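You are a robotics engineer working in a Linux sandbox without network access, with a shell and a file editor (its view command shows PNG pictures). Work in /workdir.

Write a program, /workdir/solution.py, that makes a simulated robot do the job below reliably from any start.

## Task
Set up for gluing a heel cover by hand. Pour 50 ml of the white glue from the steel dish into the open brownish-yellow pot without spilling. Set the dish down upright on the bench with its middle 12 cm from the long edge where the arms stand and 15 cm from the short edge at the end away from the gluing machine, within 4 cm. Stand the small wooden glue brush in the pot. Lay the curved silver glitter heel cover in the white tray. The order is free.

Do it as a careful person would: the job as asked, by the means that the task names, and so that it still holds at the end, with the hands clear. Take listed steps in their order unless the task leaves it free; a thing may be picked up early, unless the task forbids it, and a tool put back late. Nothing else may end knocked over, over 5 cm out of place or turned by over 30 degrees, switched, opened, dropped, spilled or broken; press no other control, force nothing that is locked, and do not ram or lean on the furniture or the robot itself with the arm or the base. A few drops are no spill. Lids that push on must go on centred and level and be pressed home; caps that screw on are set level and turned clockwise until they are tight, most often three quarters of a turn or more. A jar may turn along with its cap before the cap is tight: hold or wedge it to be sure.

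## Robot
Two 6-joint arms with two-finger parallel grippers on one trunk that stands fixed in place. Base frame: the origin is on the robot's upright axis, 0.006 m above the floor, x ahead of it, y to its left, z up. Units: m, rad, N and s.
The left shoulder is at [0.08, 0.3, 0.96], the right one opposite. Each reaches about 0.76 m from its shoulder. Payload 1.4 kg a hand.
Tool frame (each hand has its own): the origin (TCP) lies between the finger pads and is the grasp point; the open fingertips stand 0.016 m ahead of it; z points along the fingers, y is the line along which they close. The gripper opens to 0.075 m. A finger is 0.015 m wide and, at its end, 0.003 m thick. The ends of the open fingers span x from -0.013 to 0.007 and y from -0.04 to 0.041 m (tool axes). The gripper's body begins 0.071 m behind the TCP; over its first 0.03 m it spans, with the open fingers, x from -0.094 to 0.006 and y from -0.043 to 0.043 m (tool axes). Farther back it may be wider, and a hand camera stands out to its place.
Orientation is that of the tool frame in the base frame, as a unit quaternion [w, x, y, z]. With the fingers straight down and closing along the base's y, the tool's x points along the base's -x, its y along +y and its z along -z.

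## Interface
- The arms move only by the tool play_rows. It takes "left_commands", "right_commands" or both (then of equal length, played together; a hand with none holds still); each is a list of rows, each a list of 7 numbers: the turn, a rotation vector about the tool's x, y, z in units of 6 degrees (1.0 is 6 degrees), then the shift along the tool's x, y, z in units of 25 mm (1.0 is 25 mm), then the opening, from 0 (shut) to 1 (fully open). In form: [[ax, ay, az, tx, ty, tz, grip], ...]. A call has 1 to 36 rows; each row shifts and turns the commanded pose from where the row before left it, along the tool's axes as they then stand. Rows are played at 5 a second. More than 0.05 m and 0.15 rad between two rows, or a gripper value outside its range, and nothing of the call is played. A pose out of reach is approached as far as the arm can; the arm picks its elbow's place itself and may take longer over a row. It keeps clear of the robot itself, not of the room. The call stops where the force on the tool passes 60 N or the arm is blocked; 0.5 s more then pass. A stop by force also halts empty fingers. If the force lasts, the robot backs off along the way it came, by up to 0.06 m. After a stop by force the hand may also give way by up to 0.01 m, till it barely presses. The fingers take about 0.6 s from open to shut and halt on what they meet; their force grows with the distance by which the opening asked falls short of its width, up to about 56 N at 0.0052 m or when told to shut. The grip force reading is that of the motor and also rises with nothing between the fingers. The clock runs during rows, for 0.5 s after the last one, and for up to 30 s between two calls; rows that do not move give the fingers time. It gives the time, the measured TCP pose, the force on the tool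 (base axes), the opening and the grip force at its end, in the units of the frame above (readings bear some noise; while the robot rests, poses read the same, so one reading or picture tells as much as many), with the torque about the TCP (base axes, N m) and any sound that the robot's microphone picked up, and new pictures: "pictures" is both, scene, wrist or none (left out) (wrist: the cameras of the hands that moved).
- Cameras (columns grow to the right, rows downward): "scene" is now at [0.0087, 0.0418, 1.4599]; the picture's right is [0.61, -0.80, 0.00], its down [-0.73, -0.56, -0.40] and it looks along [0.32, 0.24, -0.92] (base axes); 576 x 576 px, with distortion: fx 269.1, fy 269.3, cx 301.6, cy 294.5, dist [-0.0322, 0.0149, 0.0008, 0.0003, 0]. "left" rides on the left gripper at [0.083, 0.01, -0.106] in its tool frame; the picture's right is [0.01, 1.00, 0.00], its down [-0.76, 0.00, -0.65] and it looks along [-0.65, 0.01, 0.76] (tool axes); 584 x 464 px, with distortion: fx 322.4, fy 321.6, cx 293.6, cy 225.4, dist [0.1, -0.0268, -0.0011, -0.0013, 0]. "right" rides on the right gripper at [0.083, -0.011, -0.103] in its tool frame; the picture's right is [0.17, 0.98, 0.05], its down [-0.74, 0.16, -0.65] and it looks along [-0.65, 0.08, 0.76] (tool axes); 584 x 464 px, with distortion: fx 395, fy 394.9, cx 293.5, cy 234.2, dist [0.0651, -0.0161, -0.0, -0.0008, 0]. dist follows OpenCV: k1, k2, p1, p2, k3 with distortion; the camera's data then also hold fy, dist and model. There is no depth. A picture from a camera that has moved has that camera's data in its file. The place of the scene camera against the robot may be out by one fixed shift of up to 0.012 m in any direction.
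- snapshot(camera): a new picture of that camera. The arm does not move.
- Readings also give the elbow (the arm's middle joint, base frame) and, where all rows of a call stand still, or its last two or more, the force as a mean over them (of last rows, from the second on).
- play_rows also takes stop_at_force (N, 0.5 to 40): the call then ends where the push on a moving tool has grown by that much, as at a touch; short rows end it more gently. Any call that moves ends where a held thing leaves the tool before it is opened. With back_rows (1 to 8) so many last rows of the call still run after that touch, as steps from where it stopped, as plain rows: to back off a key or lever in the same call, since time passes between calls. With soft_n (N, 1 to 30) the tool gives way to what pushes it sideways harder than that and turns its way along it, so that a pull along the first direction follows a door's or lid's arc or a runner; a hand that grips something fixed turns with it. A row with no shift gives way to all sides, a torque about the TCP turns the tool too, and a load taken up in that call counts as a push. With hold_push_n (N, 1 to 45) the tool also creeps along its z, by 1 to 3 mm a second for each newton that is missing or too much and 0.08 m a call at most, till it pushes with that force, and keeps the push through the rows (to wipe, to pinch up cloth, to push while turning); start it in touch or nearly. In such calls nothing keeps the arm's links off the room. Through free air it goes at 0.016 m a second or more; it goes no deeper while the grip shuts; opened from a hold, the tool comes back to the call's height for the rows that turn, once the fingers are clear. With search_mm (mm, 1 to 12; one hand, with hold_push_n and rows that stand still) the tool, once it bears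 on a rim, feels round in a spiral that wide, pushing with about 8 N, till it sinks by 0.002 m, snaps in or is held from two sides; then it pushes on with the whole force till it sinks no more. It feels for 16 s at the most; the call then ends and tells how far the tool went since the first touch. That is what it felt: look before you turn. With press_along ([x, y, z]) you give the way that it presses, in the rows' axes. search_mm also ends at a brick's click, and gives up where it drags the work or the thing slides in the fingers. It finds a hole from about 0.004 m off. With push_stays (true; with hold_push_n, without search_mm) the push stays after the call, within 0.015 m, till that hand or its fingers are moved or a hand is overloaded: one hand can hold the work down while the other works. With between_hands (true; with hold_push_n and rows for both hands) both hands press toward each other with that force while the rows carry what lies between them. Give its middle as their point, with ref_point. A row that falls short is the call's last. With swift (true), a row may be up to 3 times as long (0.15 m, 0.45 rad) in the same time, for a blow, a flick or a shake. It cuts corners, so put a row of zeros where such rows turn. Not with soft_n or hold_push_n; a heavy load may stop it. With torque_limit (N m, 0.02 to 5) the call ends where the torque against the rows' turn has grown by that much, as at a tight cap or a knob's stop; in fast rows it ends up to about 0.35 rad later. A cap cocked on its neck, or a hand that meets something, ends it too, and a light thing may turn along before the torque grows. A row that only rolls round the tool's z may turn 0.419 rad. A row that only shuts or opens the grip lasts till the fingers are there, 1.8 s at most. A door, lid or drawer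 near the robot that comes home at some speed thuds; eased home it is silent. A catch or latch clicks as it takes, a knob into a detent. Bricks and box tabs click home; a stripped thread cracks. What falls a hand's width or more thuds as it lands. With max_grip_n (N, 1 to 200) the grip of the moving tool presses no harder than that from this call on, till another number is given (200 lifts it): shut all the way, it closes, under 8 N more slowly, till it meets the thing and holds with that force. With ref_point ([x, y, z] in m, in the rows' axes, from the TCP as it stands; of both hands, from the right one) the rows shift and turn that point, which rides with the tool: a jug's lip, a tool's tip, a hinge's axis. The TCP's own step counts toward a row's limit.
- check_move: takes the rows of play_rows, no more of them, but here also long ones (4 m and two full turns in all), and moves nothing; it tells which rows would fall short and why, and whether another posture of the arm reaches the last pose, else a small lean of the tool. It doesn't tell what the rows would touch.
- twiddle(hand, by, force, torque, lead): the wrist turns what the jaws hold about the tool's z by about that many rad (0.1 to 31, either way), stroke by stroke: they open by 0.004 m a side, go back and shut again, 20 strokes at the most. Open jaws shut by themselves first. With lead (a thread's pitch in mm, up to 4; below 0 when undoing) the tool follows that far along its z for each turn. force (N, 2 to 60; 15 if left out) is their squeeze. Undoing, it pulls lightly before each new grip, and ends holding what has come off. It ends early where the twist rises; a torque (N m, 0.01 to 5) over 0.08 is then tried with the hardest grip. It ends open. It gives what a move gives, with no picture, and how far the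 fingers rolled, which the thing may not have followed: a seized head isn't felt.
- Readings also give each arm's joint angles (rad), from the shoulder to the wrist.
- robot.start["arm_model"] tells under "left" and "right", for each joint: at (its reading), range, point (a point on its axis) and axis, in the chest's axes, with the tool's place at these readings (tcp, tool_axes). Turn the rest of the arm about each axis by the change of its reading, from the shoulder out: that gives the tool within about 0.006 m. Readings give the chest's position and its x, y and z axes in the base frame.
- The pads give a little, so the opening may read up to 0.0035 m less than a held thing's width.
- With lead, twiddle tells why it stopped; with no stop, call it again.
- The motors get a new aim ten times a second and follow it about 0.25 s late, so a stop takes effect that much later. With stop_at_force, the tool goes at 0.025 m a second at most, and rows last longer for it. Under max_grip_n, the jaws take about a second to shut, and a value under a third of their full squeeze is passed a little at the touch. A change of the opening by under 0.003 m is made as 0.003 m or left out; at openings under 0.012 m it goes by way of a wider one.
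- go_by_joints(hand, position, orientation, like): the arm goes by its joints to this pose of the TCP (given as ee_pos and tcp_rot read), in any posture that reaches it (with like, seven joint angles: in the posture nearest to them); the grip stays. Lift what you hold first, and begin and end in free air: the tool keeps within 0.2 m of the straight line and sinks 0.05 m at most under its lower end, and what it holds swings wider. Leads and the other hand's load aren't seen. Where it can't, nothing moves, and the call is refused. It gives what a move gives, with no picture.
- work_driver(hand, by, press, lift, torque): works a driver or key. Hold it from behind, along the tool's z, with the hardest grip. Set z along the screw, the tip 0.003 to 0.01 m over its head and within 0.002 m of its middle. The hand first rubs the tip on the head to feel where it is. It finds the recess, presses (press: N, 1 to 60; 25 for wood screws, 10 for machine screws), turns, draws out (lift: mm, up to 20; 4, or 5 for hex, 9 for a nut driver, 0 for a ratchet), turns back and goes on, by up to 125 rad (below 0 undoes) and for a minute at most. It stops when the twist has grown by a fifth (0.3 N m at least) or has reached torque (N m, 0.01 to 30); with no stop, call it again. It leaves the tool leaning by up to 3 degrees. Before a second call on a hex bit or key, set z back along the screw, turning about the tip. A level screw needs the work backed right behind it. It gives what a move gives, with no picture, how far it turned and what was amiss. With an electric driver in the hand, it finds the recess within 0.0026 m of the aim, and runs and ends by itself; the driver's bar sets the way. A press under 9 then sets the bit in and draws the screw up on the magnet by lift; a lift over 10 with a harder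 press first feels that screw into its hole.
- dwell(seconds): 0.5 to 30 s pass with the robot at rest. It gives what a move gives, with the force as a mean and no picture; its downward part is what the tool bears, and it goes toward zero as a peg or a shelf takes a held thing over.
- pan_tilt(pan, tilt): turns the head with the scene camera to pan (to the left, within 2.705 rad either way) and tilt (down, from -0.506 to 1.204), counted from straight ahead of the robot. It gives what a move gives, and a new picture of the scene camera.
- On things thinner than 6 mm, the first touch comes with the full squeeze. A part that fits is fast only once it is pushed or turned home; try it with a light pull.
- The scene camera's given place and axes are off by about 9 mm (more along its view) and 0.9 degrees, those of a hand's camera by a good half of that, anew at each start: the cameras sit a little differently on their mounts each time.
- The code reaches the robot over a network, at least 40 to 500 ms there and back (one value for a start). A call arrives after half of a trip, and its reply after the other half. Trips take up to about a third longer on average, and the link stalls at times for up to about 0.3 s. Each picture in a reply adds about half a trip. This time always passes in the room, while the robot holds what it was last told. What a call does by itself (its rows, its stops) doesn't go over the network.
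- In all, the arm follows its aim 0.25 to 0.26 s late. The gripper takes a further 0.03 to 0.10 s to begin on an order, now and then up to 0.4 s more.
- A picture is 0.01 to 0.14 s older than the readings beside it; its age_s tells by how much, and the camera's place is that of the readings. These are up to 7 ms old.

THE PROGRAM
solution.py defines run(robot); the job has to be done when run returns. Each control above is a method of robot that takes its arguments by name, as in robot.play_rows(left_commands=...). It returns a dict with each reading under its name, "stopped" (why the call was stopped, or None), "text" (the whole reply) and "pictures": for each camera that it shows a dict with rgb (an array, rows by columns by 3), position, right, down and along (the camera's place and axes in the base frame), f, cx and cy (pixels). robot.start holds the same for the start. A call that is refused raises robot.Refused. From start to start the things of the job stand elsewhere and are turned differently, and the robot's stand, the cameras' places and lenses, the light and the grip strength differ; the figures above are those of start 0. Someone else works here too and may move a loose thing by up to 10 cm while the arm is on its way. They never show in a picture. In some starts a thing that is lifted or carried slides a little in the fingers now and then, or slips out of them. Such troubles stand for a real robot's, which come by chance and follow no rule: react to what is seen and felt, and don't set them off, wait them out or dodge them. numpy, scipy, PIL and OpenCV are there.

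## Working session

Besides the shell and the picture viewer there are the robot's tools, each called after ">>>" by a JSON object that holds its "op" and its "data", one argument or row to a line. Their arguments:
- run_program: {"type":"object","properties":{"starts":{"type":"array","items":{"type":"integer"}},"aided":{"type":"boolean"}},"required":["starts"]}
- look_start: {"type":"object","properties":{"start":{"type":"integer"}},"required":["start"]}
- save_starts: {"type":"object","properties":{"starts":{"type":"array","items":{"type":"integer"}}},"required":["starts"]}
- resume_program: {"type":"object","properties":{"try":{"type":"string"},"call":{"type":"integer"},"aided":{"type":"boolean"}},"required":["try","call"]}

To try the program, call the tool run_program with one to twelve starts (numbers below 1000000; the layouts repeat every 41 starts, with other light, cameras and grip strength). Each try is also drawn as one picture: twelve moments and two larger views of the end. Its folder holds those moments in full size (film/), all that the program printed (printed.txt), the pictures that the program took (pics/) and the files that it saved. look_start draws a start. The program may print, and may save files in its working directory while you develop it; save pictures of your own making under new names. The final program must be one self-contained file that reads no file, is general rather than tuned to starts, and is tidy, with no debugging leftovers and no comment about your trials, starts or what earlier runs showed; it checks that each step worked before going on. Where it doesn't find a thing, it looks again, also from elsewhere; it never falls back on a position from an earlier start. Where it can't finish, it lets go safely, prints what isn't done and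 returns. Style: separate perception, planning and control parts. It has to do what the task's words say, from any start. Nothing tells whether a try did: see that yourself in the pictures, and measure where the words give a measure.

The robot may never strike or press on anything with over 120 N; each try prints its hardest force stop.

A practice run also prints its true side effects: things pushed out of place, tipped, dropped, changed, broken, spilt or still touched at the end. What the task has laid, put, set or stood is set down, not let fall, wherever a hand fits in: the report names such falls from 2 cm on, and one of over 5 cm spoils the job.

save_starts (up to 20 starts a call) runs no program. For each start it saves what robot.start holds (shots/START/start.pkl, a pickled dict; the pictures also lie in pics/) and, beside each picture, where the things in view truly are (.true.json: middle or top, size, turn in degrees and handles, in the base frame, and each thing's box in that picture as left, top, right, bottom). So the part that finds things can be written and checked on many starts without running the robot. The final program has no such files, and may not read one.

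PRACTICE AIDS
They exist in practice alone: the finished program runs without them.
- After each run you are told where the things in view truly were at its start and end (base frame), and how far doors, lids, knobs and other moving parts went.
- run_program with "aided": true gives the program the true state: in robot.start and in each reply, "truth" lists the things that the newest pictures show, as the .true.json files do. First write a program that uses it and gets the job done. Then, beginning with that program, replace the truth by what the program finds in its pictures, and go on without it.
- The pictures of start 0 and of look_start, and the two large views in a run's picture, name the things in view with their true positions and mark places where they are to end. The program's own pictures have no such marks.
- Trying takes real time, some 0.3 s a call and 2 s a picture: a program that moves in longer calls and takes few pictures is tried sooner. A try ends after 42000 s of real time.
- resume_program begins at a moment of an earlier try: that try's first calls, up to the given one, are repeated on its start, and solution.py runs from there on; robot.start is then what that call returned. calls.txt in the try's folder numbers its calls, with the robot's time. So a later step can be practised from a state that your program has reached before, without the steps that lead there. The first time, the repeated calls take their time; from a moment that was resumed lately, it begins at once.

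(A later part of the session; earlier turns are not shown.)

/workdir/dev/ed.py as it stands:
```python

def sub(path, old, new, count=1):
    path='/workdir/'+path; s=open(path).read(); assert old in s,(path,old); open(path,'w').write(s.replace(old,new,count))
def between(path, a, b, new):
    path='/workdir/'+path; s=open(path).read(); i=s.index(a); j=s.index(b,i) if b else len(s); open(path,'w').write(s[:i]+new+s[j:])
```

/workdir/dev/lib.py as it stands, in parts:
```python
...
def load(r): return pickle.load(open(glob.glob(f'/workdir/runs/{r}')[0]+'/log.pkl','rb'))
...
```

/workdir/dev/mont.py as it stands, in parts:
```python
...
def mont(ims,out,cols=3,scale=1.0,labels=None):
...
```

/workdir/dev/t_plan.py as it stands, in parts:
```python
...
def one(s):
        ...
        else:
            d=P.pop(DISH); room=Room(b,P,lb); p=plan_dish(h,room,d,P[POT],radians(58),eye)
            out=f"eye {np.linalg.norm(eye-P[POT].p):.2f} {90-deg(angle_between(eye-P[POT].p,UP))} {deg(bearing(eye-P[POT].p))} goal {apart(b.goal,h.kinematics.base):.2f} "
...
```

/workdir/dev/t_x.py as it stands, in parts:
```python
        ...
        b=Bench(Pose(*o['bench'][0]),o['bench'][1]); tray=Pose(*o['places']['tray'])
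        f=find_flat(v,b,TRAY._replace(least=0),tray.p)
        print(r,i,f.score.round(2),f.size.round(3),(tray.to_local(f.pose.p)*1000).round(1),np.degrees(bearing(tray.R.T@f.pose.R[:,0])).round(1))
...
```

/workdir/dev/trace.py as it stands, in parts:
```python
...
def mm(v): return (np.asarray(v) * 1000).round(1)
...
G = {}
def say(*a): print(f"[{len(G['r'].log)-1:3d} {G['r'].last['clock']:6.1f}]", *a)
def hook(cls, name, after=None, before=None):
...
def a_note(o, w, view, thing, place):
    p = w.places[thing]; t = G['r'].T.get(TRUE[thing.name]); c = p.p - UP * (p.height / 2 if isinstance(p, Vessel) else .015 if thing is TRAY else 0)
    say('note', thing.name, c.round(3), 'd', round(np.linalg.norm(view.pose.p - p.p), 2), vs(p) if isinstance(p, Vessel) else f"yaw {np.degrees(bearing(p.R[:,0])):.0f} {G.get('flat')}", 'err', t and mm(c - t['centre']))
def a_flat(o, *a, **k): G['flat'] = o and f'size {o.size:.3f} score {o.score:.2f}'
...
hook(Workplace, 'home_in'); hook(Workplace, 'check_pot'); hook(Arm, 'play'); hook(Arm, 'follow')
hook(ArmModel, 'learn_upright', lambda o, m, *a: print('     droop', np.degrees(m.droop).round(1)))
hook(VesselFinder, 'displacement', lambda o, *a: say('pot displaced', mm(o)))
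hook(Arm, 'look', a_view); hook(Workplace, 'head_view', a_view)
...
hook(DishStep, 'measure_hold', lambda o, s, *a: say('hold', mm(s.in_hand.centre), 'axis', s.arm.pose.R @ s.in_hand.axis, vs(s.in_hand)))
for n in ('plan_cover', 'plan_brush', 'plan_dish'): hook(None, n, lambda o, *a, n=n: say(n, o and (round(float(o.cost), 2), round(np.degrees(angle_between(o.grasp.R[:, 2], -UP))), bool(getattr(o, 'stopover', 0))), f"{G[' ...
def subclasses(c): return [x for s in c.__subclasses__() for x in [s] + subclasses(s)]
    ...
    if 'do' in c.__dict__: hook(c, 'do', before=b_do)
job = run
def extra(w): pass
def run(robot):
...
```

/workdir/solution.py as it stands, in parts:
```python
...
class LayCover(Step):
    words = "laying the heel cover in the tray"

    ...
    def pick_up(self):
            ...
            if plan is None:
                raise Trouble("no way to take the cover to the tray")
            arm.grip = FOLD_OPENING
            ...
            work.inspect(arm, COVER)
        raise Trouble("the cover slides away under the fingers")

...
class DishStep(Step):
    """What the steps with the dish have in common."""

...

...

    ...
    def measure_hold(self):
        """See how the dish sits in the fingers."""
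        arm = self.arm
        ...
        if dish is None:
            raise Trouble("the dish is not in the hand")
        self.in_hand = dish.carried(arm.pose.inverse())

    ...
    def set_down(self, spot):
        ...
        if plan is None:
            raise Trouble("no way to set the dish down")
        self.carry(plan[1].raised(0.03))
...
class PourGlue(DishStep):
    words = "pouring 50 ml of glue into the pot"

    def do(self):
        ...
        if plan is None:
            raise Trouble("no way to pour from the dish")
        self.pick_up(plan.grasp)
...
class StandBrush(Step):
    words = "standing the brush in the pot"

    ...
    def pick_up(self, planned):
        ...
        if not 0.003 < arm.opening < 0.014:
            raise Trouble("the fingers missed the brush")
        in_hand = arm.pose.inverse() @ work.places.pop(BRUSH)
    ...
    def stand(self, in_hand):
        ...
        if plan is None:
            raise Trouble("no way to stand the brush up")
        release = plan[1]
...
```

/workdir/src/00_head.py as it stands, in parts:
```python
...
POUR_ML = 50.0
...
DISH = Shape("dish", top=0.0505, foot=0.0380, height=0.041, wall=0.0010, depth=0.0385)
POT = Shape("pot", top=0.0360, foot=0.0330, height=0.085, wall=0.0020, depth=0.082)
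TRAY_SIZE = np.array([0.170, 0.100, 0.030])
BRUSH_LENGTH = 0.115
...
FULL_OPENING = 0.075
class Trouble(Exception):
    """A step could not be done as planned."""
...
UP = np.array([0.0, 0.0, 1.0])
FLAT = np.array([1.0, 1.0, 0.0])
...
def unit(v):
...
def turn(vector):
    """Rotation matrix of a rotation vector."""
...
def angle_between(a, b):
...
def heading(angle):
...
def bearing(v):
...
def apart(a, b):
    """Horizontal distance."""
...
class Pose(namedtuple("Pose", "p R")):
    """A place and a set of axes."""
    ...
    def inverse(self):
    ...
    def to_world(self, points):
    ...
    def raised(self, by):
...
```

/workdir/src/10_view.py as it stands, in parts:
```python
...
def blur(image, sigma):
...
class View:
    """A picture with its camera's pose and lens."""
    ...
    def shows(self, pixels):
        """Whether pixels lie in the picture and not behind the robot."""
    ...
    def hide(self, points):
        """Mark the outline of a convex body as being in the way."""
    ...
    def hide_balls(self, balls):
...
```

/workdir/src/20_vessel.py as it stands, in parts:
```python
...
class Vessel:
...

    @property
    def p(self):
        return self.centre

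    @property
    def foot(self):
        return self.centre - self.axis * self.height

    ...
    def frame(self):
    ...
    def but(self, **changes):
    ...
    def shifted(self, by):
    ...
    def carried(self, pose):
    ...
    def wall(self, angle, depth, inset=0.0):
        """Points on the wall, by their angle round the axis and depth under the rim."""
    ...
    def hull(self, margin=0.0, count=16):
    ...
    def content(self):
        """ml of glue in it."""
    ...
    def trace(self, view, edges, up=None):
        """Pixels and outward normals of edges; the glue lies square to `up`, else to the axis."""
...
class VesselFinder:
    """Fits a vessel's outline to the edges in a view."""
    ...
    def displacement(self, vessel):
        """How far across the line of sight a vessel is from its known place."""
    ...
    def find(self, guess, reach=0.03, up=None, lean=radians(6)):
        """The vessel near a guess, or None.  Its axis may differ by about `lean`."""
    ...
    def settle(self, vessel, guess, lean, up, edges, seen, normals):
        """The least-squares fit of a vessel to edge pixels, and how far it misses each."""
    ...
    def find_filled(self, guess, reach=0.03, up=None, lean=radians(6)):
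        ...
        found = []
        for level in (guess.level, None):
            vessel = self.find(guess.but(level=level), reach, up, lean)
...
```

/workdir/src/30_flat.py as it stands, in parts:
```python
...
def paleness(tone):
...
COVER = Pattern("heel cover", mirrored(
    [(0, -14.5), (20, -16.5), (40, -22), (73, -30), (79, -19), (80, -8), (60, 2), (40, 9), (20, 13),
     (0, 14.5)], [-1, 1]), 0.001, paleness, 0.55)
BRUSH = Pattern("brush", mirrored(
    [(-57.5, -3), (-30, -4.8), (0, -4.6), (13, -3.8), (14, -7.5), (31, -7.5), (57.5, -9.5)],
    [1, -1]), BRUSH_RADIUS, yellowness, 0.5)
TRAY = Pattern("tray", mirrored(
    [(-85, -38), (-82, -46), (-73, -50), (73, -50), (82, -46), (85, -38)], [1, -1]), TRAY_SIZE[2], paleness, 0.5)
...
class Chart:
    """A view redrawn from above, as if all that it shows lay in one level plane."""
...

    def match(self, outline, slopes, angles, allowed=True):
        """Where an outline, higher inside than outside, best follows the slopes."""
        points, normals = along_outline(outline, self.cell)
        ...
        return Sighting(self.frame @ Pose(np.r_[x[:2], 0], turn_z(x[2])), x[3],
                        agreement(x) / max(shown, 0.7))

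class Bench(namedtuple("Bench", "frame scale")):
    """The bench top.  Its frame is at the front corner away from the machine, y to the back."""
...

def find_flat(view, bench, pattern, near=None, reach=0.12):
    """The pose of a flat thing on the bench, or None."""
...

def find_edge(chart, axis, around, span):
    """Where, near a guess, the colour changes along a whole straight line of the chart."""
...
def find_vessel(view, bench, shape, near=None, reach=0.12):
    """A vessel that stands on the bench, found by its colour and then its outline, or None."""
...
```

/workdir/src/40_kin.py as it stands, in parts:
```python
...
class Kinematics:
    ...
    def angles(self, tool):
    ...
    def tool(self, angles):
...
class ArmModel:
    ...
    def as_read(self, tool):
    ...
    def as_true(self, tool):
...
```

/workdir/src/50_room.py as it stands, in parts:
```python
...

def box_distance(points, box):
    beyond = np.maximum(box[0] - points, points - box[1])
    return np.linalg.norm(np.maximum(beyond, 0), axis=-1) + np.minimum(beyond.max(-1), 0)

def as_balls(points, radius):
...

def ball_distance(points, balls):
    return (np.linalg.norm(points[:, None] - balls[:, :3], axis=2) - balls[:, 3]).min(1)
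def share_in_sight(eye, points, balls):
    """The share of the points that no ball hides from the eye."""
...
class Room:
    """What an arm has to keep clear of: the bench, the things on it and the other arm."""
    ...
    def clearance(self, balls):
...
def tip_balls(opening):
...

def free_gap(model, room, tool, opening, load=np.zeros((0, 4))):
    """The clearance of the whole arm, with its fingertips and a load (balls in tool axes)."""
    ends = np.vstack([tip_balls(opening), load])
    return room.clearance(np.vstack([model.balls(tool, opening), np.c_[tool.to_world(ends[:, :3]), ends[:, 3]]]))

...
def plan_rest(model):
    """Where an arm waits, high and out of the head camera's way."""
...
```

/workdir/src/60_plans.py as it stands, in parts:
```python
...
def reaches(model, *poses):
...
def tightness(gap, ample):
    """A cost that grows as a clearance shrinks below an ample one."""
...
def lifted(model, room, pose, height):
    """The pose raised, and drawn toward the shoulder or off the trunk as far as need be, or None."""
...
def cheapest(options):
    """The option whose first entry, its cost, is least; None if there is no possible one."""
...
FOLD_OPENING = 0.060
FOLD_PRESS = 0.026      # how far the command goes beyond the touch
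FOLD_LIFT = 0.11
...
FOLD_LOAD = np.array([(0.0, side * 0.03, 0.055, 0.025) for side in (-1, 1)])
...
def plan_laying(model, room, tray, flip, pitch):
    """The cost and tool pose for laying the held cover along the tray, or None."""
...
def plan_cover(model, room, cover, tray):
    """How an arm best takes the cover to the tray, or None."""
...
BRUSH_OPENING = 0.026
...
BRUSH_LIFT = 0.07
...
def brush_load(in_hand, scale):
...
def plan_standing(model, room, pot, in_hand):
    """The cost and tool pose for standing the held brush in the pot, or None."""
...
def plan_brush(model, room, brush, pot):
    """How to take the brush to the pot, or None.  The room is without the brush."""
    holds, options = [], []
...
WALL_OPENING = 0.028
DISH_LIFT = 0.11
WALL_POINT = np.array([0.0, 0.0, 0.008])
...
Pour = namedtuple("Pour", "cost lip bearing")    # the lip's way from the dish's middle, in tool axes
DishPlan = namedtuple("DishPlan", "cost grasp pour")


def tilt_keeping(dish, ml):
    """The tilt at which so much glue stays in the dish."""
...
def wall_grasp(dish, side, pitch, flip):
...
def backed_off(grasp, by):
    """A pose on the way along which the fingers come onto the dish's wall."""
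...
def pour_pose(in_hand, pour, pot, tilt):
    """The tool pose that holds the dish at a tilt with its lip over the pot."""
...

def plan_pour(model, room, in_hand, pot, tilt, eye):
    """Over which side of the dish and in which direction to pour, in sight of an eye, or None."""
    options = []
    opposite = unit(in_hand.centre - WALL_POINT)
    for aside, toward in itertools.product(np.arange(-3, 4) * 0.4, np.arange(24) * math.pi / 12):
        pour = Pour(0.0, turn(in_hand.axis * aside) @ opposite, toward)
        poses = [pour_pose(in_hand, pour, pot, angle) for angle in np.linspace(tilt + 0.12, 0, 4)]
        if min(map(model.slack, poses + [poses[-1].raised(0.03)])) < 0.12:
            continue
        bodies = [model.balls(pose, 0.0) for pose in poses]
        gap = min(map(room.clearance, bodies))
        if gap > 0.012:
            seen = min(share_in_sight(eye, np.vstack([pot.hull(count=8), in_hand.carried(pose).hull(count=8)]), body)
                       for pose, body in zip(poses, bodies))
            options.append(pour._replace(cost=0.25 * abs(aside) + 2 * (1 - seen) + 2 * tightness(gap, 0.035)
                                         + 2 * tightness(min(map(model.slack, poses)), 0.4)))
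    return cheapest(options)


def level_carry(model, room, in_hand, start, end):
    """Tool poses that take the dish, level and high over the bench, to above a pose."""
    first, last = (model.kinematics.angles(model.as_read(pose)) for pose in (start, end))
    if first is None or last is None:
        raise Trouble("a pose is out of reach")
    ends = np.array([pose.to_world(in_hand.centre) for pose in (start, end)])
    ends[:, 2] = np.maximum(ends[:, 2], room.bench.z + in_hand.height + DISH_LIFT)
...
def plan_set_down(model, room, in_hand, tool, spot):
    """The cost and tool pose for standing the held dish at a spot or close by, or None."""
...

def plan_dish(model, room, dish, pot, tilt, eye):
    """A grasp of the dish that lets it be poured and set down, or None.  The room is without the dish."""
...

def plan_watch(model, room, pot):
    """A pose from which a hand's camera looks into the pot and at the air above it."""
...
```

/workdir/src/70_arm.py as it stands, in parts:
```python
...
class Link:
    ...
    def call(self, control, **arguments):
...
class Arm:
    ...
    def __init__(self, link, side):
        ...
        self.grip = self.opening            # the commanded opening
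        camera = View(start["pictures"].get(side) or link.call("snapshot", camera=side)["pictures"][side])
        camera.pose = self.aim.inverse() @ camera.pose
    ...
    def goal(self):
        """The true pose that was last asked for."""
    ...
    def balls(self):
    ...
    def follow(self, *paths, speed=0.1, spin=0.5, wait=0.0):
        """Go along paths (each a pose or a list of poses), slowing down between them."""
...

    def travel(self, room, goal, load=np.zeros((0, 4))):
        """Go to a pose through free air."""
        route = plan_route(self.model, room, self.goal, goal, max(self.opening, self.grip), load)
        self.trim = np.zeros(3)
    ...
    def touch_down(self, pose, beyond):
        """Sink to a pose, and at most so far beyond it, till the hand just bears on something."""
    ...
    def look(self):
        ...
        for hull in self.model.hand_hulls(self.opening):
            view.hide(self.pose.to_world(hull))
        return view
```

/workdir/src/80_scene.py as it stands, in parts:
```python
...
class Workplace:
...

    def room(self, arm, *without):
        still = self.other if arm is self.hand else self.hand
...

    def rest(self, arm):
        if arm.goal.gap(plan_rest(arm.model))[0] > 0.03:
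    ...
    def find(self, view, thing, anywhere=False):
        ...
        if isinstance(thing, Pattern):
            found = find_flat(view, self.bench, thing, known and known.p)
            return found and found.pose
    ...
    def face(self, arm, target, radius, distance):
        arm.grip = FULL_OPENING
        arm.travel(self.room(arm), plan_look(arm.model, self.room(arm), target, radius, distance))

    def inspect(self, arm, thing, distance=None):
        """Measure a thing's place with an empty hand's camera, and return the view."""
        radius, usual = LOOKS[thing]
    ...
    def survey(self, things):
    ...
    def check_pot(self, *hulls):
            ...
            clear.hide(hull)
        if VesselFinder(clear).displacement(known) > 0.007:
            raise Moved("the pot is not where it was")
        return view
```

View /workdir/tmp/a.png

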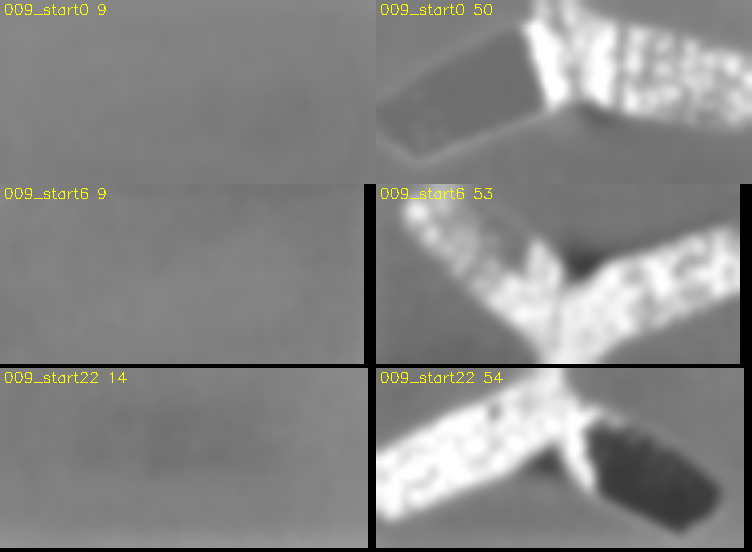

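```bash
cd /workdir/dev && cat > /tmp/e.py <<'E'
from ed import *
sub('src/30_flat.py','''    def match(self, outline, slopes, angles, allowed=True):
        """Where an outline, higher inside than outside, best follows the slopes."""''','''    def match(self, outline, slopes, angles, allowed, ample=0.7):
        """Where an outline, higher inside than outside, best follows the slopes.

        Its score suffers if less than an ample share of it shows.
        """''')
sub('src/30_flat.py','max(shown, 0.7))','max(shown, ample))')
between('src/30_flat.py','def find_flat(','def find_edge','''def find_flat(view, bench, pattern, known=None):
    """A sighting of a flat thing on the bench, anywhere or not far from a known pose, or None."""
    chart = bench.chart(view, pattern.height * bench.scale, known and known.p, 0.22)
    if chart is None:
        return None
    chart.shown &= (chart.y > -0.06) & (chart.x < -0.005)
    outline, slopes = np.multiply(pattern.outline, bench.scale), chart.slopes(pattern.feature(chart.tone))
    yaw = bearing(bench.frame.R.T @ known.R[:, 0]) if known else 0.0
    half = 90 if pattern is TRAY else 180
    found = chart.match(outline, slopes, yaw + np.radians(np.arange(-half, half, 5)),
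                        (chart.y > -0.015) & (chart.x < -0.04))
    if known:
        same = chart.match(outline, slopes, yaw + np.radians([-5, 0, 5]),
                           np.linalg.norm((chart.points - known.p) * FLAT, axis=-1) < 0.02, ample=0.45)
        found = max(same, found, key=lambda sighting: sighting.score)
    return found if found.score > pattern.least else None


def cover_share(view, tray, scale):
    """The share of the tray's floor that has the cover's bluish glitter."""
    span = np.outer(TRAY_SIZE[:2] / 2 - 0.017, [-scale, scale])
    chart = Chart(view, tray.raised((0.003 - TRAY_SIZE[2]) * scale), *span, 0.0015)
    blue = blur(chart.tone[..., 2] - chart.tone[..., 1], 1.0)[chart.shown]
    return (abs(blue - np.median(blue)) > 0.06).mean() if len(blue) else 0.0


''')
between('src/60_plans.py','def plan_pour(','def level_carry','''def plan_pour(model, room, in_hand, pot, tilt, eye):
    """Over which side of the dish and in which direction to pour, in sight of an eye, or None."""
    options = []
    opposite = unit(in_hand.centre - WALL_POINT)
    ring = np.arange(8) * math.pi / 4
    for aside, toward in itertools.product(np.arange(-4, 5) * 0.3, np.arange(24) * math.pi / 12):
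        pour = Pour(0.0, turn(in_hand.axis * aside) @ opposite, toward)
        poses = [pour_pose(in_hand, pour, pot, angle) for angle in np.linspace(tilt + 0.12, 0, 4)]
        slack = min(map(model.slack, poses + [poses[-1].raised(0.03)]))
        if slack < 0.09:
            continue
        bodies = [model.balls(pose, 0.0) for pose in poses]
        gap = min(map(room.clearance, bodies))
        if gap > 0.008:
            seen = 0.0
            for pose, body in zip(poses[:3], bodies):
                dish = in_hand.carried(pose)
                both = np.vstack([body, as_balls(dish.wall(ring, 0.02, 0.02), 0.024)])
                seen += share_in_sight(eye, pot.wall(ring, 0.0), both) + 0.4 * share_in_sight(eye, dish.hull(), body)
            options.append(pour._replace(cost=0.25 * abs(aside) + 4.2 - seen + 2 * tightness(gap, 0.035)
                                         + 2 * tightness(slack, 0.4)))
    return cheapest(options)


''')
E
python - < /tmp/e.py; sed -i 's/f=find_flat(v,b,TRAY._replace(least=0),tray.p)/f=find_flat(v,b,TRAY,tray)\n        if not f: print(r,i,None); continue/' t_x.py; OMP_NUM_THREADS=1 python t_x.py | grep -v blue;  OMP_NUM_THREADS=1 python t_plan.py dish
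```

```text
009_start0 9 0.79 1.012 [-12.3  16.8   0.3] 1.2
009_start0 34 None
009_start0 38 None
009_start0 43 None
009_start0 50 0.83 1.01 [-15.7   0.6   0. ] 0.3
009_start6 9 0.84 0.995 [-6.5  2.9 -0.1] -1.8
009_start6 35 0.72 0.99 [ 7.3 -1.4  0. ] -0.7
009_start6 39 0.7 0.986 [ 7.5 -0.9  0. ] -0.7
009_start6 46 None
009_start6 53 0.84 0.994 [-0.1  0.9  0. ] 0.1
009_start22 14 0.84 0.979 [-0.2  2.2  0.5] -1.7
009_start22 39 0.77 0.963 [ 3.2 -3.   0. ] -0.1
009_start22 42 0.79 0.956 [ 3.7 -2.4  0. ] -0.4
009_start22 47 0.56 0.988 [10.3 -2.1  0. ] -0.4
009_start22 54 0.84 0.978 [-1.2  0.4  0. ] 0.1
0  eye 0.35 57 141 goal 0.65 cost 2.14 lean 19 side -167 pour 1.30 135 aside 68 off 0.01 1.4s
1  eye 0.35 57 138 goal 0.57 cost 1.14 lean 17 side 180 pour 1.14 135 aside 67 off 0.00 1.2s
2  eye 0.35 57 141 goal 0.63 cost 1.84 lean 42 side -141 pour 1.29 180 aside 51 off 0.00 5.8s
3  eye 0.35 57 145 goal 0.73 cost 2.37 lean 51 side -127 pour 0.88 135 aside 17 off 0.01 1.3s
4  eye 0.35 57 134 goal 0.59 cost 1.54 lean 33 side -109 pour 1.13 180 aside 68 off 0.00 3.6s
5  eye 0.35 57 147 goal 0.69 cost 3.23 lean 33 side -140 pour 1.08 150 aside 51 off 0.02 1.3s
6  eye 0.35 57 134 goal 0.60 cost 1.08 lean 17 side 180 pour 1.08 135 aside 67 off 0.00 1.3s
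7  eye 0.35 57 141 goal 0.64 cost 1.56 lean 42 side -141 pour 1.01 165 aside 51 off 0.00 4.8s
8  eye 0.35 57 140 goal 0.60 cost 1.26 lean 19 side -167 pour 1.12 150 aside 68 off 0.00 1.6s
9  eye 0.35 57 143 goal 0.60 cost 1.60 lean 19 side -167 pour 1.47 135 aside 68 off 0.00 1.5s
10  eye 0.35 57 139 goal 0.61 cost 1.43 lean 19 side -152 pour 1.29 135 aside 68 off 0.00 1.5s
11  eye 0.35 57 143 goal 0.66 cost 3.33 lean 19 side 178 pour 1.92 120 aside 68 off 0.02 1.5s
12  eye 0.35 57 139 goal 0.57 cost 1.15 lean 17 side 180 pour 1.15 135 aside 67 off 0.00 1.5s
13  eye 0.35 57 140 goal 0.62 cost 1.25 lean 19 side -167 pour 1.12 150 aside 68 off 0.00 1.4s
14  eye 0.35 57 143 goal 0.64 cost 1.73 lean 51 side -127 pour 0.98 165 aside 34 off 0.00 4.4s
15  eye 0.35 57 143 goal 0.67 cost 2.97 lean 26 side -138 pour 1.11 150 aside 68 off 0.02 1.6s
16  eye 0.35 57 138 goal 0.62 cost 1.95 lean 33 side -139 pour 1.54 180 aside 68 off 0.00 4.4s
17  eye 0.35 57 142 goal 0.65 cost 2.38 lean 42 side -126 pour 1.84 165 aside 51 off 0.00 3.8s
18  eye 0.35 57 140 goal 0.61 cost 1.15 lean 17 side 180 pour 1.15 135 aside 67 off 0.00 1.5s
19  eye 0.35 57 138 goal 0.64 cost 2.00 lean 17 side 165 pour 2.00 120 aside 67 off 0.00 1.1s
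20  eye 0.35 57 134 goal 0.55 cost 1.10 lean 17 side -165 pour 1.10 135 aside 67 off 0.00 1.2s
21  eye 0.35 57 137 goal 0.61 cost 1.54 lean 19 side -152 pour 1.37 135 aside 68 off 0.00 1.2s
22  eye 0.35 57 123 goal 0.31 cost 1.01 lean 17 side 180 pour 1.01 135 aside 51 off 0.00 1.5s
23  eye 0.35 57 147 goal 0.70 cost 2.36 lean 42 side -171 pour 1.04 150 aside 51 off 0.01 1.8s
24  eye 0.35 57 135 goal 0.61 cost 1.61 lean 33 side -124 pour 1.20 180 aside 68 off 0.00 2.9s
25  eye 0.35 57 144 goal 0.67 cost 4.10 lean 19 side -152 pour 2.26 120 aside 68 off 0.02 1.3s
26  eye 0.35 57 144 goal 0.64 cost 1.75 lean 19 side -167 pour 1.33 135 aside 68 off 0.00 1.1s
27  eye 0.35 57 145 goal 0.64 cost 1.92 lean 42 side -141 pour 1.38 165 aside 51 off 0.00 7.1s
28  eye 0.35 57 125 goal 0.34 cost 1.13 lean 17 side 180 pour 1.13 180 aside 68 off 0.00 1.4s
29  eye 0.35 57 133 goal 0.60 cost 1.11 lean 17 side -165 pour 1.11 150 aside 67 off 0.00 1.2s
30  eye 0.35 57 143 goal 0.61 cost 1.41 lean 17 side 180 pour 1.41 135 aside 67 off 0.00 1.6s
31  eye 0.35 57 140 goal 0.60 cost 1.15 lean 17 side 180 pour 1.15 135 aside 67 off 0.00 1.4s
32  eye 0.35 57 136 goal 0.54 cost 1.12 lean 17 side 180 pour 1.12 135 aside 67 off 0.00 1.1s
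33  eye 0.35 57 141 goal 0.59 cost 1.17 lean 17 side 180 pour 1.17 135 aside 67 off 0.00 1.7s
34  eye 0.35 57 136 goal 0.56 cost 1.12 lean 17 side 180 pour 1.12 135 aside 68 off 0.00 1.1s
35  eye 0.35 57 138 goal 0.58 cost 1.12 lean 17 side 180 pour 1.12 135 aside 67 off 0.00 1.1s
36  eye 0.35 57 135 goal 0.61 cost 1.60 lean 17 side 180 pour 1.60 135 aside 67 off 0.00 1.0s
37  eye 0.35 57 149 goal 0.73 cost 2.61 lean 51 side -127 pour 1.10 135 aside 34 off 0.01 0.8s
38  eye 0.35 57 131 goal 0.61 cost 1.47 lean 33 side -124 pour 1.06 165 aside 51 off 0.00 2.7s
39  eye 0.35 57 132 goal 0.59 cost 1.08 lean 17 side 180 pour 1.08 135 aside 67 off 0.00 1.2s
```

```bash
cd /workdir/dev && cat > t_y.py <<'E'
from lib import *
L=load('009_start0'); ims=[]
for i in (34,38):
    o=L[i][1]; c,p=next(iter(o['pictures'].items())); v=View(p); v.pose=Pose(*o['pose']); v.hidden=np.unpackbits(o['hidden']).reshape(v.hidden.shape)*255
    b=Bench(Pose(*o['bench'][0]),o['bench'][1]); tray=Pose(*o['places']['tray'])
    ch=b.chart(v,.03*b.scale,tray.p,.22); f=paleness(ch.tone)
    ims.append(np.dstack([(np.clip(60+f*400,0,255)*ch.shown).astype(np.uint8)]*3))
    ims.append((np.clip(128+ch.tone*200,0,255)*ch.shown[...,None]).astype(np.uint8))
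    print(find_flat(v,b,TRAY._replace(least=0),tray).score)
mont(ims,'/workdir/tmp/a.png',4,1.2,['']*4)
E
python t_y.py
```

```text
0.40385162353176535
0.46710867639803366
```

View /workdir/tmp/a.png

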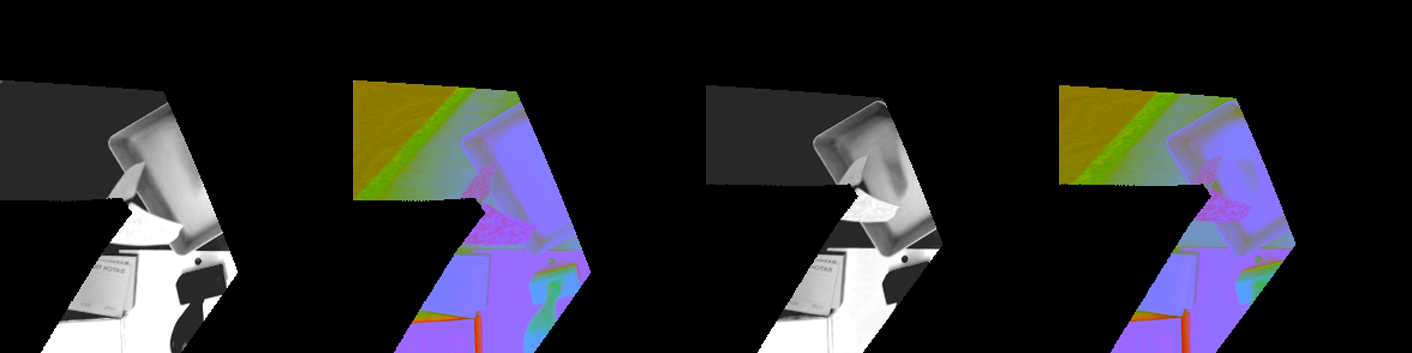

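```bash
cd /workdir/dev && cat > /tmp/e.py <<'E'
from ed import *
sub('src/50_room.py','''def ball_distance(''','''def carried_balls(pose, balls):
    return np.c_[pose.to_world(balls[:, :3]), balls[:, 3]]


def ball_distance(''')
sub('src/50_room.py','''

def box_distance(''','''NO_LOAD = np.zeros((0, 4))


def box_distance(''')
sub('src/50_room.py','''opening, load=np.zeros((0, 4))):
    """The clearance''','''opening, load=NO_LOAD):
    """The clearance''')
sub('src/50_room.py','''    ends = np.vstack([tip_balls(opening), load])
    return room.clearance(np.vstack([model.balls(tool, opening), np.c_[tool.to_world(ends[:, :3]), ends[:, 3]]]))''','''    ends = carried_balls(tool, np.vstack([tip_balls(opening), load]))
    return room.clearance(np.vstack([model.balls(tool, opening), ends]))''')
sub('src/50_room.py','opening, load=np.zeros((0, 4))):','opening, load):')
sub('src/70_arm.py','''        camera = View(start''','''        self.load = NO_LOAD                 # balls (tool axes) round what hangs from the fingers
        camera = View(start''')
sub('src/70_arm.py','goal, load=np.zeros((0, 4))):','goal):')
sub('src/70_arm.py','self.grip), load)','self.grip), self.load)')
sub('src/70_arm.py','''            view.hide(self.pose.to_world(hull))
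''','''            view.hide(self.pose.to_world(hull))
        view.hide_balls(carried_balls(self.pose, self.load))
''')
sub('src/70_arm.py','''    @property
    def balls(self):''','''    @property
    def holds(self):
        """Whether the fingers are shut on something."""
        return self.grip == 0 and self.opening > 0.0012

    @property
    def balls(self):''')
between('src/60_plans.py','def plan_dish(','def plan_watch','''def plan_dish(model, room, dish, plan_use):
    """The cost and pose of a grasp that lets the dish be used and set down, or None.

    The room is without the dish.  `plan_use` plans the use of the dish as it sits in the hand.
    """
    grasps = []
    for side, pitch, flip in itertools.product(np.arange(24) * math.pi / 12, np.arange(7) * 0.17, (0, math.pi)):
        grasp = wall_grasp(dish, side, pitch, flip)
        if reaches(model, grasp, backed_off(grasp, 0.08)) and lifted(model, room, grasp, DISH_LIFT):
            gap = min(room.clearance(model.balls(backed_off(grasp, by), WALL_OPENING)) for by in (0, 0.04, 0.08))
            if gap > 0.005:
                grasps.append((0.8 * pitch + 2 * tightness(gap, 0.025) + tightness(model.slack(grasp), 0.3), grasp))
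    options = []
    for cost, grasp in sorted(grasps, key=lambda option: option[0]):
        if len(options) >= 12 or options and cost > cheapest(options)[0]:
            break
        in_hand = dish.carried(grasp.inverse())
        down = plan_set_down(model, room, in_hand, grasp, room.bench.goal)
        use = down and plan_use(in_hand)
        if use:
            options.append((cost + down[0] + use[0], grasp))
    return cheapest(options)


''')
sub('src/60_plans.py','''DishPlan = namedtuple("DishPlan", "cost grasp pour")
''','')
sub('src/80_scene.py','find_flat(view, self.bench, thing, known and known.p)','find_flat(view, self.bench, thing, known)')
sub('src/80_scene.py','''        arm.grip = FULL_OPENING
        arm.travel(self.room(arm), plan_look''','''        if not arm.holds:
            arm.grip = FULL_OPENING
        arm.travel(self.room(arm), plan_look''')
sub('src/80_scene.py',"with an empty hand's camera","with a hand's camera")
sub('src/80_scene.py','''        if VesselFinder(clear).displacement(known) > 0.007:
''','''        if VesselFinder(clear).displacement(known) > 0.007:
            self.note(view, POT, find_vessel(view, self.bench, POT, known.p) or known)
''')
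E
python - < /tmp/e.py
cat > ../src/90_job.py <<'E'
def required(plan, what):
    if plan is None:
        raise Trouble(f"no way to {what}")
    return plan


class Step:
    """A part of the job.  `do` begins by looking, so that it can be tried again after any mishap."""

    words = ""
    tries = 4

    def __init__(self, work):
        self.work, self.arm = work, work.hand

    def do(self):
        raise NotImplementedError

    def put_back(self):
        raise NotImplementedError

    def attempt(self):
        """Do the step, and return what kept it from being done, if anything did."""
        for _ in range(self.tries):
            try:
                return self.do()
            except Exception as error:      # whatever went wrong, the hand has to be freed safely
                trouble = error
                self.recover()
            if self.arm.holds:
                break
        return trouble

    def recover(self):
        """Put down what the hand still holds, and take it clear."""
        for _ in range(2):
            with suppress(Trouble):
                if self.arm.holds:
                    self.put_back()
                self.arm.load = NO_LOAD
                self.withdraw()

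    def withdraw(self):
        arm = self.arm
        rise = self.work.bench.z + 0.12 - arm.goal.p[2]
        if rise > 0.01:
            arm.follow(lifted(arm.model, self.work.room(arm, BRUSH), arm.goal, rise) or arm.goal.raised(0.03))


class LayCover(Step):
    words = "laying the heel cover in the tray"

    def do(self):
        work = self.work
        arm = self.arm = self.choose_arm()
        if self.lies_in_tray():
            return
        work.inspect(arm, COVER)
        plan = required(self.plan(arm), "take the cover to the tray")
        self.pick_up(plan)
        self.let_down(*self.bring_over_tray(plan))
        if not self.lies_in_tray():
            raise Trouble("the cover doesn't show in the tray")

    def plan(self, arm):
        places = self.work.places
        return plan_cover(arm.model, self.work.room(arm, at_rest=True), places[COVER], places[TRAY])

    def choose_arm(self):
        work = self.work
        plans = {arm: self.plan(arm) for arm in (work.hand, work.other)}
        best = cheapest([plan and (plan.cost + 0.3 * (arm is not self.arm), arm) for arm, plan in plans.items()])
        arm = best[1] if best else self.arm
        if arm is work.other and not arm.model.offset.any():
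            work.inspect(work.hand, POT)
            work.rest(work.hand)
            work.watch_pot()
        work.rest(work.partner(arm))
        return arm

    def lies_in_tray(self):
        view = self.work.inspect(self.arm, TRAY)
        return cover_share(view, self.work.places[TRAY], self.work.bench.scale) > 0.1

    def pick_up(self, plan):
        work, arm = self.work, self.arm
        arm.grip = FOLD_OPENING
        arm.travel(work.room(arm), plan.grasp.raised(0.045))
        grasp = work.home_in(arm, COVER, plan.grasp, lambda pose: pose.raised(0.025))
        self.origin = grasp, lifted(arm.model, work.room(arm), plan.grasp, FOLD_LIFT)
        arm.touch_down(grasp, 0.02)
        arm.press_evenly(FOLD_PRESS)
        arm.set_grip(0.0, step=0.01)
        arm.follow(grasp.raised(0.02), self.origin[1], speed=0.08)
        if not arm.holds:
            raise Trouble("the cover slides away under the fingers")
        arm.load = FOLD_LOAD

    def bring_over_tray(self, plan):
        """Hold the cover over the tray; return the pose for letting go and one clear above it."""
        work, arm = self.work, self.arm
        confirmed = False
        for _ in range(4):
            tray, room = work.places[TRAY], work.room(arm)
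            release = required(plan_laying(arm.model, room, tray, plan.flip, plan.pitch), "reach into the tray")[1]
            above = lifted(arm.model, room, release, FOLD_LIFT)
            arm.travel(room, above)
            try:
                return work.home_in(arm, TRAY, release, lambda pose: pose.shifted(0.7 * (above.p - release.p))), above
            except Moved:
                if confirmed:       # the cover merely hides too much of it
                    work.places[TRAY] = tray
                    return release, above
            arm.follow(above)
            work.inspect(arm, TRAY)
            confirmed = apart(tray.p, work.places[TRAY].p) < 0.015
        raise Trouble("the tray keeps moving")

    def let_down(self, release, above):
        arm = self.arm
        if not arm.holds:
            raise Trouble("the cover has slipped out of the fingers")
        arm.touch_down(release, 0.012)
        arm.follow(arm.goal.raised(0.004))
        arm.set_grip(FOLD_OPENING + 0.004, step=0.022)
        arm.load = NO_LOAD
        arm.follow(above, speed=0.08)

    def put_back(self):
        self.withdraw()
        self.arm.travel(self.work.room(self.arm), self.origin[1])
        self.let_down(*self.origin)


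class DishStep(Step):
    """What the steps with the dish have in common."""

    def room(self):
        return self.work.room(self.arm, DISH)

    def pick_up(self, plan_use):
        work, arm = self.work, self.arm
        grasp = required(plan_dish(arm.model, self.room(), work.places[DISH], plan_use), "handle the dish")[1]
        arm.grip = WALL_OPENING
        arm.travel(work.room(arm), backed_off(grasp, 0.07))
        grasp = work.home_in(arm, DISH, grasp, lambda pose: backed_off(pose, 0.055), lambda pose: backed_off(pose, 0.03))
        arm.follow(grasp, speed=0.04)
        arm.settle(0.0015)
        self.in_hand = work.places[DISH].carried(arm.pose.inverse())
        arm.set_grip(0.0, step=0.007)
        arm.follow(grasp.raised(0.03), speed=0.04)
        self.measure_hold()

    def measure_hold(self):
        """See how the dish sits in the fingers."""
        arm = self.arm
        dish = arm.holds and VesselFinder(arm.look()).find(self.in_hand.carried(arm.pose), 0.02, UP)
        if not dish:
            raise Trouble("the dish is not in the hand")
        self.in_hand = dish.carried(arm.pose.inverse())

    def carry(self, end):
        path = level_carry(self.arm.model, self.room(), self.in_hand, self.arm.goal, end)
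        self.arm.trim = np.zeros(3)
        self.arm.follow(path[0], path[1:], end, speed=0.07, spin=0.35)

    def set_down(self, spot):
        work, arm = self.work, self.arm

        def release():
            return required(plan_set_down(arm.model, self.room(), self.in_hand, arm.goal, spot), "set the dish down")[1]

        self.carry(release().raised(0.03))
        self.measure_hold()
        arm.touch_down(release(), 0.02)
        work.places[DISH] = self.in_hand.carried(arm.pose).but(axis=UP)
        arm.set_grip(WALL_OPENING, step=0.01)
        arm.follow(backed_off(arm.pose, 0.045), speed=0.05)
        self.withdraw()

    def put_back(self):
        try:
            self.set_down(self.work.bench.goal)
        except Trouble:
            if self.arm.holds:
                self.set_down(self.work.places[DISH].foot)


class PourGlue(DishStep):
    words = "pouring 50 ml of glue into the pot"
    poured = 0.0

    def do(self):
        work, arm = self.work, self.arm
        if self.poured > POUR_ML - 2:
            return
        work.rest(work.other)
        work.inspect(arm, POT)
        work.inspect(arm, DISH)
        work.watch_pot()
        dish, pot = work.places[DISH], work.places[POT]
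        self.total = dish.content() + self.poured
        eye = work.other.model.camera(work.other.pose).p
        most = tilt_keeping(dish, self.total - POUR_ML - 5)

        def plan(in_hand):
            return plan_pour(arm.model, self.room(), in_hand, pot, most, eye)

        self.pick_up(plan)
        self.pour, self.pot, self.tilt = required(plan(self.in_hand), "pour from the dish"), pot, 0.0
        self.carry(pour_pose(self.in_hand, self.pour, pot, 0.0).raised(0.015))
        try:
            self.meter(dish)
        finally:
            if arm.holds:
                self.tip(0.0, spin=0.3, wait=1.5)
        self.in_hand = self.in_hand.but(level=None)
        self.set_down(work.bench.goal)

    def tip(self, tilt, spin, wait=0.0):
        tilts, self.tilt = np.linspace(self.tilt, tilt, 10)[1:], tilt
        self.arm.follow([pour_pose(self.in_hand, self.pour, self.pot, angle) for angle in tilts],
                        speed=0.04, spin=spin, wait=wait)

    def watch(self):
        return self.work.check_pot(self.in_hand.carried(self.arm.pose).hull(0.006))

    def aim(self):
        """See the dish and the pot in one picture, and aim off by what the arm's readings are out."""
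        self.arm.settle()
        self.measure_hold()
        dish = self.in_hand.carried(self.arm.pose)
        seen = VesselFinder(self.watch()).find(dish, 0.02, UP)
        if seen and np.linalg.norm(seen.p - dish.p) < 0.025:
            self.pot = self.work.places[POT].shifted(dish.p - seen.p)

    def meter(self, dish):
        self.aim()
        self.tip(tilt_keeping(dish, self.total - self.poured + 25), spin=0.15)
        self.aim()
        self.in_hand = self.in_hand.but(level=None)
        for ml in (15, 30, 40, 50):
            if ml > self.poured:
                self.tip(tilt_keeping(dish, self.total - ml), spin=0.06, wait=2.0)
                self.poured = ml
                self.measure_hold()
                self.watch()


class PlaceDish(DishStep):
    words = "setting the dish down by the bench's corner"

    def do(self):
        self.work.rest(self.work.other)
        if not self.stands_at_goal():
            self.pick_up(lambda in_hand: (0.0,))
            self.set_down(self.work.bench.goal)
            if not self.stands_at_goal():
                raise Trouble("the dish stands too far from its place")

    def stands_at_goal(self):
        self.work.inspect(self.arm, DISH)
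        return apart(self.work.places[DISH].p, self.work.bench.goal) < 0.03


class StandBrush(Step):
    words = "standing the brush in the pot"

    def do(self):
        work, arm = self.work, self.arm
        work.rest(work.other)
        work.inspect(arm, POT)
        for _ in range(3):
            work.inspect(arm, BRUSH)
            plan = required(plan_brush(arm.model, work.room(arm, BRUSH), work.places[BRUSH], work.places[POT]),
                            "take the brush to the pot")
            self.pick_up(plan.grasp)
            if plan.stopover is None:
                return self.stand()
            self.lay_down(plan.stopover)
        raise Trouble("no hold on the brush lets it be stood up")

    def pick_up(self, planned):
        work, arm = self.work, self.arm
        arm.grip = BRUSH_OPENING
        arm.travel(work.room(arm), planned.raised(0.04))
        arm.touch_down(work.home_in(arm, BRUSH, planned, lambda pose: pose.raised(0.025)), 0.012)
        self.origin, self.in_hand = arm.pose, arm.pose.inverse() @ work.places[BRUSH]
        arm.set_grip(0.0, step=0.013)
        if not 0.003 < arm.opening < 0.014:
            arm.set_grip(BRUSH_OPENING)
            raise Trouble("the fingers missed the brush")
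        del work.places[BRUSH]
        arm.load = brush_load(self.in_hand, work.bench.scale)
        arm.follow(lifted(arm.model, work.room(arm), planned, BRUSH_LIFT), speed=0.08)

    def lay_down(self, release):
        work, arm = self.work, self.arm
        arm.travel(work.room(arm), release.raised(0.04))
        arm.touch_down(release, 0.016)
        work.places[BRUSH], arm.load = arm.pose @ self.in_hand, NO_LOAD
        arm.set_grip(BRUSH_OPENING, step=0.013)
        self.withdraw()

    def stand(self):
        work, arm = self.work, self.arm
        work.watch_pot()
        pot = work.places[POT]
        release = required(plan_standing(arm.model, work.room(arm), pot, self.in_hand), "stand the brush up")[1]
        arm.travel(work.room(arm), release.raised(pot.height + 0.025))
        arm.follow(release.raised(pot.height + 0.008))
        arm.settle()
        work.check_pot()
        arm.touch_down(release, 0.004)
        work.check_pot()
        if not arm.holds:
            raise Trouble("the brush has slipped out of the fingers")
        arm.set_grip(BRUSH_OPENING, step=0.009)
        arm.load = NO_LOAD
        arm.follow(release.shifted(UP * 0.025 - release.R[:, 2] * 0.04), speed=0.06)

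    def put_back(self):
        arm, pot = self.arm, self.work.places[POT]
        rise = pot.centre[2] + BRUSH_LENGTH - arm.goal.p[2]
        if rise > 0 and apart(arm.goal.p, pot.p) < 0.06:
            arm.follow(arm.goal.raised(rise), speed=0.05)
        self.lay_down(self.origin)


def run(robot):
    work = Workplace(robot)
    try:
        work.survey(THINGS)
        work.calibrate()
    except Trouble as trouble:
        print(f"Nothing is done: {trouble}.")
        return
    for step in (LayCover(work), PourGlue(work), PlaceDish(work), StandBrush(work)):
        trouble = "a hand is not free" if work.hand.holds or work.other.holds else step.attempt()
        print(f"Not done: {step.words}: {trouble}." if trouble else f"Done: {step.words}.")
    for arm in (work.other, work.hand):
        with suppress(Trouble):
            if not arm.holds:
                work.rest(arm)
E
cat > /tmp/e.py <<'E'
from ed import *
between('src/80_scene.py','    def room(self','    def rest(','''    def partner(self, arm):
        return self.other if arm is self.hand else self.hand

    def room(self, arm, *without, at_rest=False):
        """What an arm has to keep clear of, with its partner where it is or at rest."""
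        still = self.partner(arm)
        balls = still.model.balls(plan_rest(still.model), FULL_OPENING) if at_rest else still.balls
        return Room(self.bench, {t: place for t, place in self.places.items() if t not in without}, balls)

''')
sub('src/20_vessel.py','for level in (guess.level, None):','for level in {guess.level, None}:')
sub('dev/trace.py','job = run\n','''def a_rec(s):
    e = __import__('sys').exc_info()[1]; say('RECOVER', repr(e))
    if not isinstance(e, Trouble): traceback.print_exc(file=__import__('sys').stdout)
hook(Step, 'recover', before=a_rec)
hook(None, 'cover_share', lambda o, *a: say('cover share', round(o, 2)))
hook(PourGlue, 'aim', lambda o, s: say('aim off', mm(s.pot.p - s.work.places[POT].p)))
hook(PourGlue, 'tip', lambda o, s, *a, **k: say('tilt', round(np.degrees(s.tilt), 1), 'is', round(np.degrees(angle_between(s.arm.pose.R @ s.in_hand.axis, UP)), 1), 'total', round(s.total, 1), 'bearing', round(np.degrees(s.pour.bearing)), 'lag', mm(s.arm.pose.p - s.arm.goal.p)))
job = run
''')
sub('dev/trace.py',"round(float(o.cost), 2), round(np.degrees(angle_between(o.grasp.R","round(float(o[0]), 2), round(np.degrees(angle_between(o[1].R")
sub('dev/trace.py',"hook(ArmModel, 'learn_upright', lambda o, m, *a: print('     droop', np.degrees(m.droop).round(1)))","hook(ArmModel, 'learn_upright', lambda o, m, *a: G.update(droop=np.degrees(m.droop[:2]).round(1)))")
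sub('dev/trace.py',"'err', t and mm(c - t['centre']))","'err', t and mm(c - t['centre']), G.pop('droop', ''))")
sub('dev/trace.py',"lambda o, *a: say('pot displaced', mm(o))","lambda o, *a: o > .003 and say('pot displaced', mm(o))")
sub('dev/t_plan.py',"p=plan_dish(h,room,d,P[POT],radians(58),eye)","use=lambda ih:plan_pour(h,room,ih,P[POT],radians(58),eye); p=plan_dish(h,room,d,use); p=p and namedtuple('D','cost grasp pour')(*p,use(d.carried(p[1].inverse())))")
E
python - < /tmp/e.py
cat > dump.py <<'E'

# ---- dev: more pictures, then empty the pot so that the report tells how much was in it ----
hook(Workplace, 'check_pot', before=lambda w, *a: isinstance(G['step'], StandBrush) and w.hand.look())
def dump_pot(w):
    arm = w.hand; m = arm.model
    w.inspect(arm, POT); pot = w.places[POT].but(level=0.03); room = w.room(arm, POT)
    b = G['r'].T.get('glue brush'); away = np.array(b['centre']) - G['r'].T['yellow glue pot']['centre']
    opts = []
    for side, pitch, flip in itertools.product(np.arange(12) * math.pi / 6, (0.5, 0.7), (0, math.pi)):
        g = wall_grasp(pot, side, pitch, flip)
        if reaches(m, g, backed_off(g, 0.08), g.raised(0.12)) and min(room.clearance(m.balls(backed_off(g, by), WALL_OPENING)) for by in (0, 0.04)) > 0.005:
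            ih = pot.carried(g.inverse()); a0 = m.kinematics.angles(m.as_read(g.raised(0.12))); best = None
            for dp, dr in itertools.product(np.arange(0, 1.3, 0.2), np.arange(-3.2, 3.3, 0.2)):
                a = a0 + [0, 0, 0, -dp, 0, dr]
                if (a > m.kinematics.low + .1).all() and (a < m.kinematics.high - .1).all():
                    t = m.kinematics.tool(a); best = cheapest([best, (max((t.R @ ih.axis)[2], -0.8) + .05 * dp, t)])
            opts.append((best[0] + .3 * heading(side) @ unit(away * FLAT), g, best[1]))
    c, g, t = cheapest(opts); say('dump', c)
    arm.grip = WALL_OPENING; arm.travel(w.room(arm), backed_off(g, 0.08)); arm.settle(); arm.follow(g, speed=.05); arm.set_grip(0.0, 0.01)
    arm.follow(g.raised(0.12)); arm.travel(room, m.as_true(t)); w.link.call('dwell', seconds=8)
def extra(w): dump_pot(w)
E
./build.sh shim.py trace.py dump.py
```

```text
2094 solution.py
```

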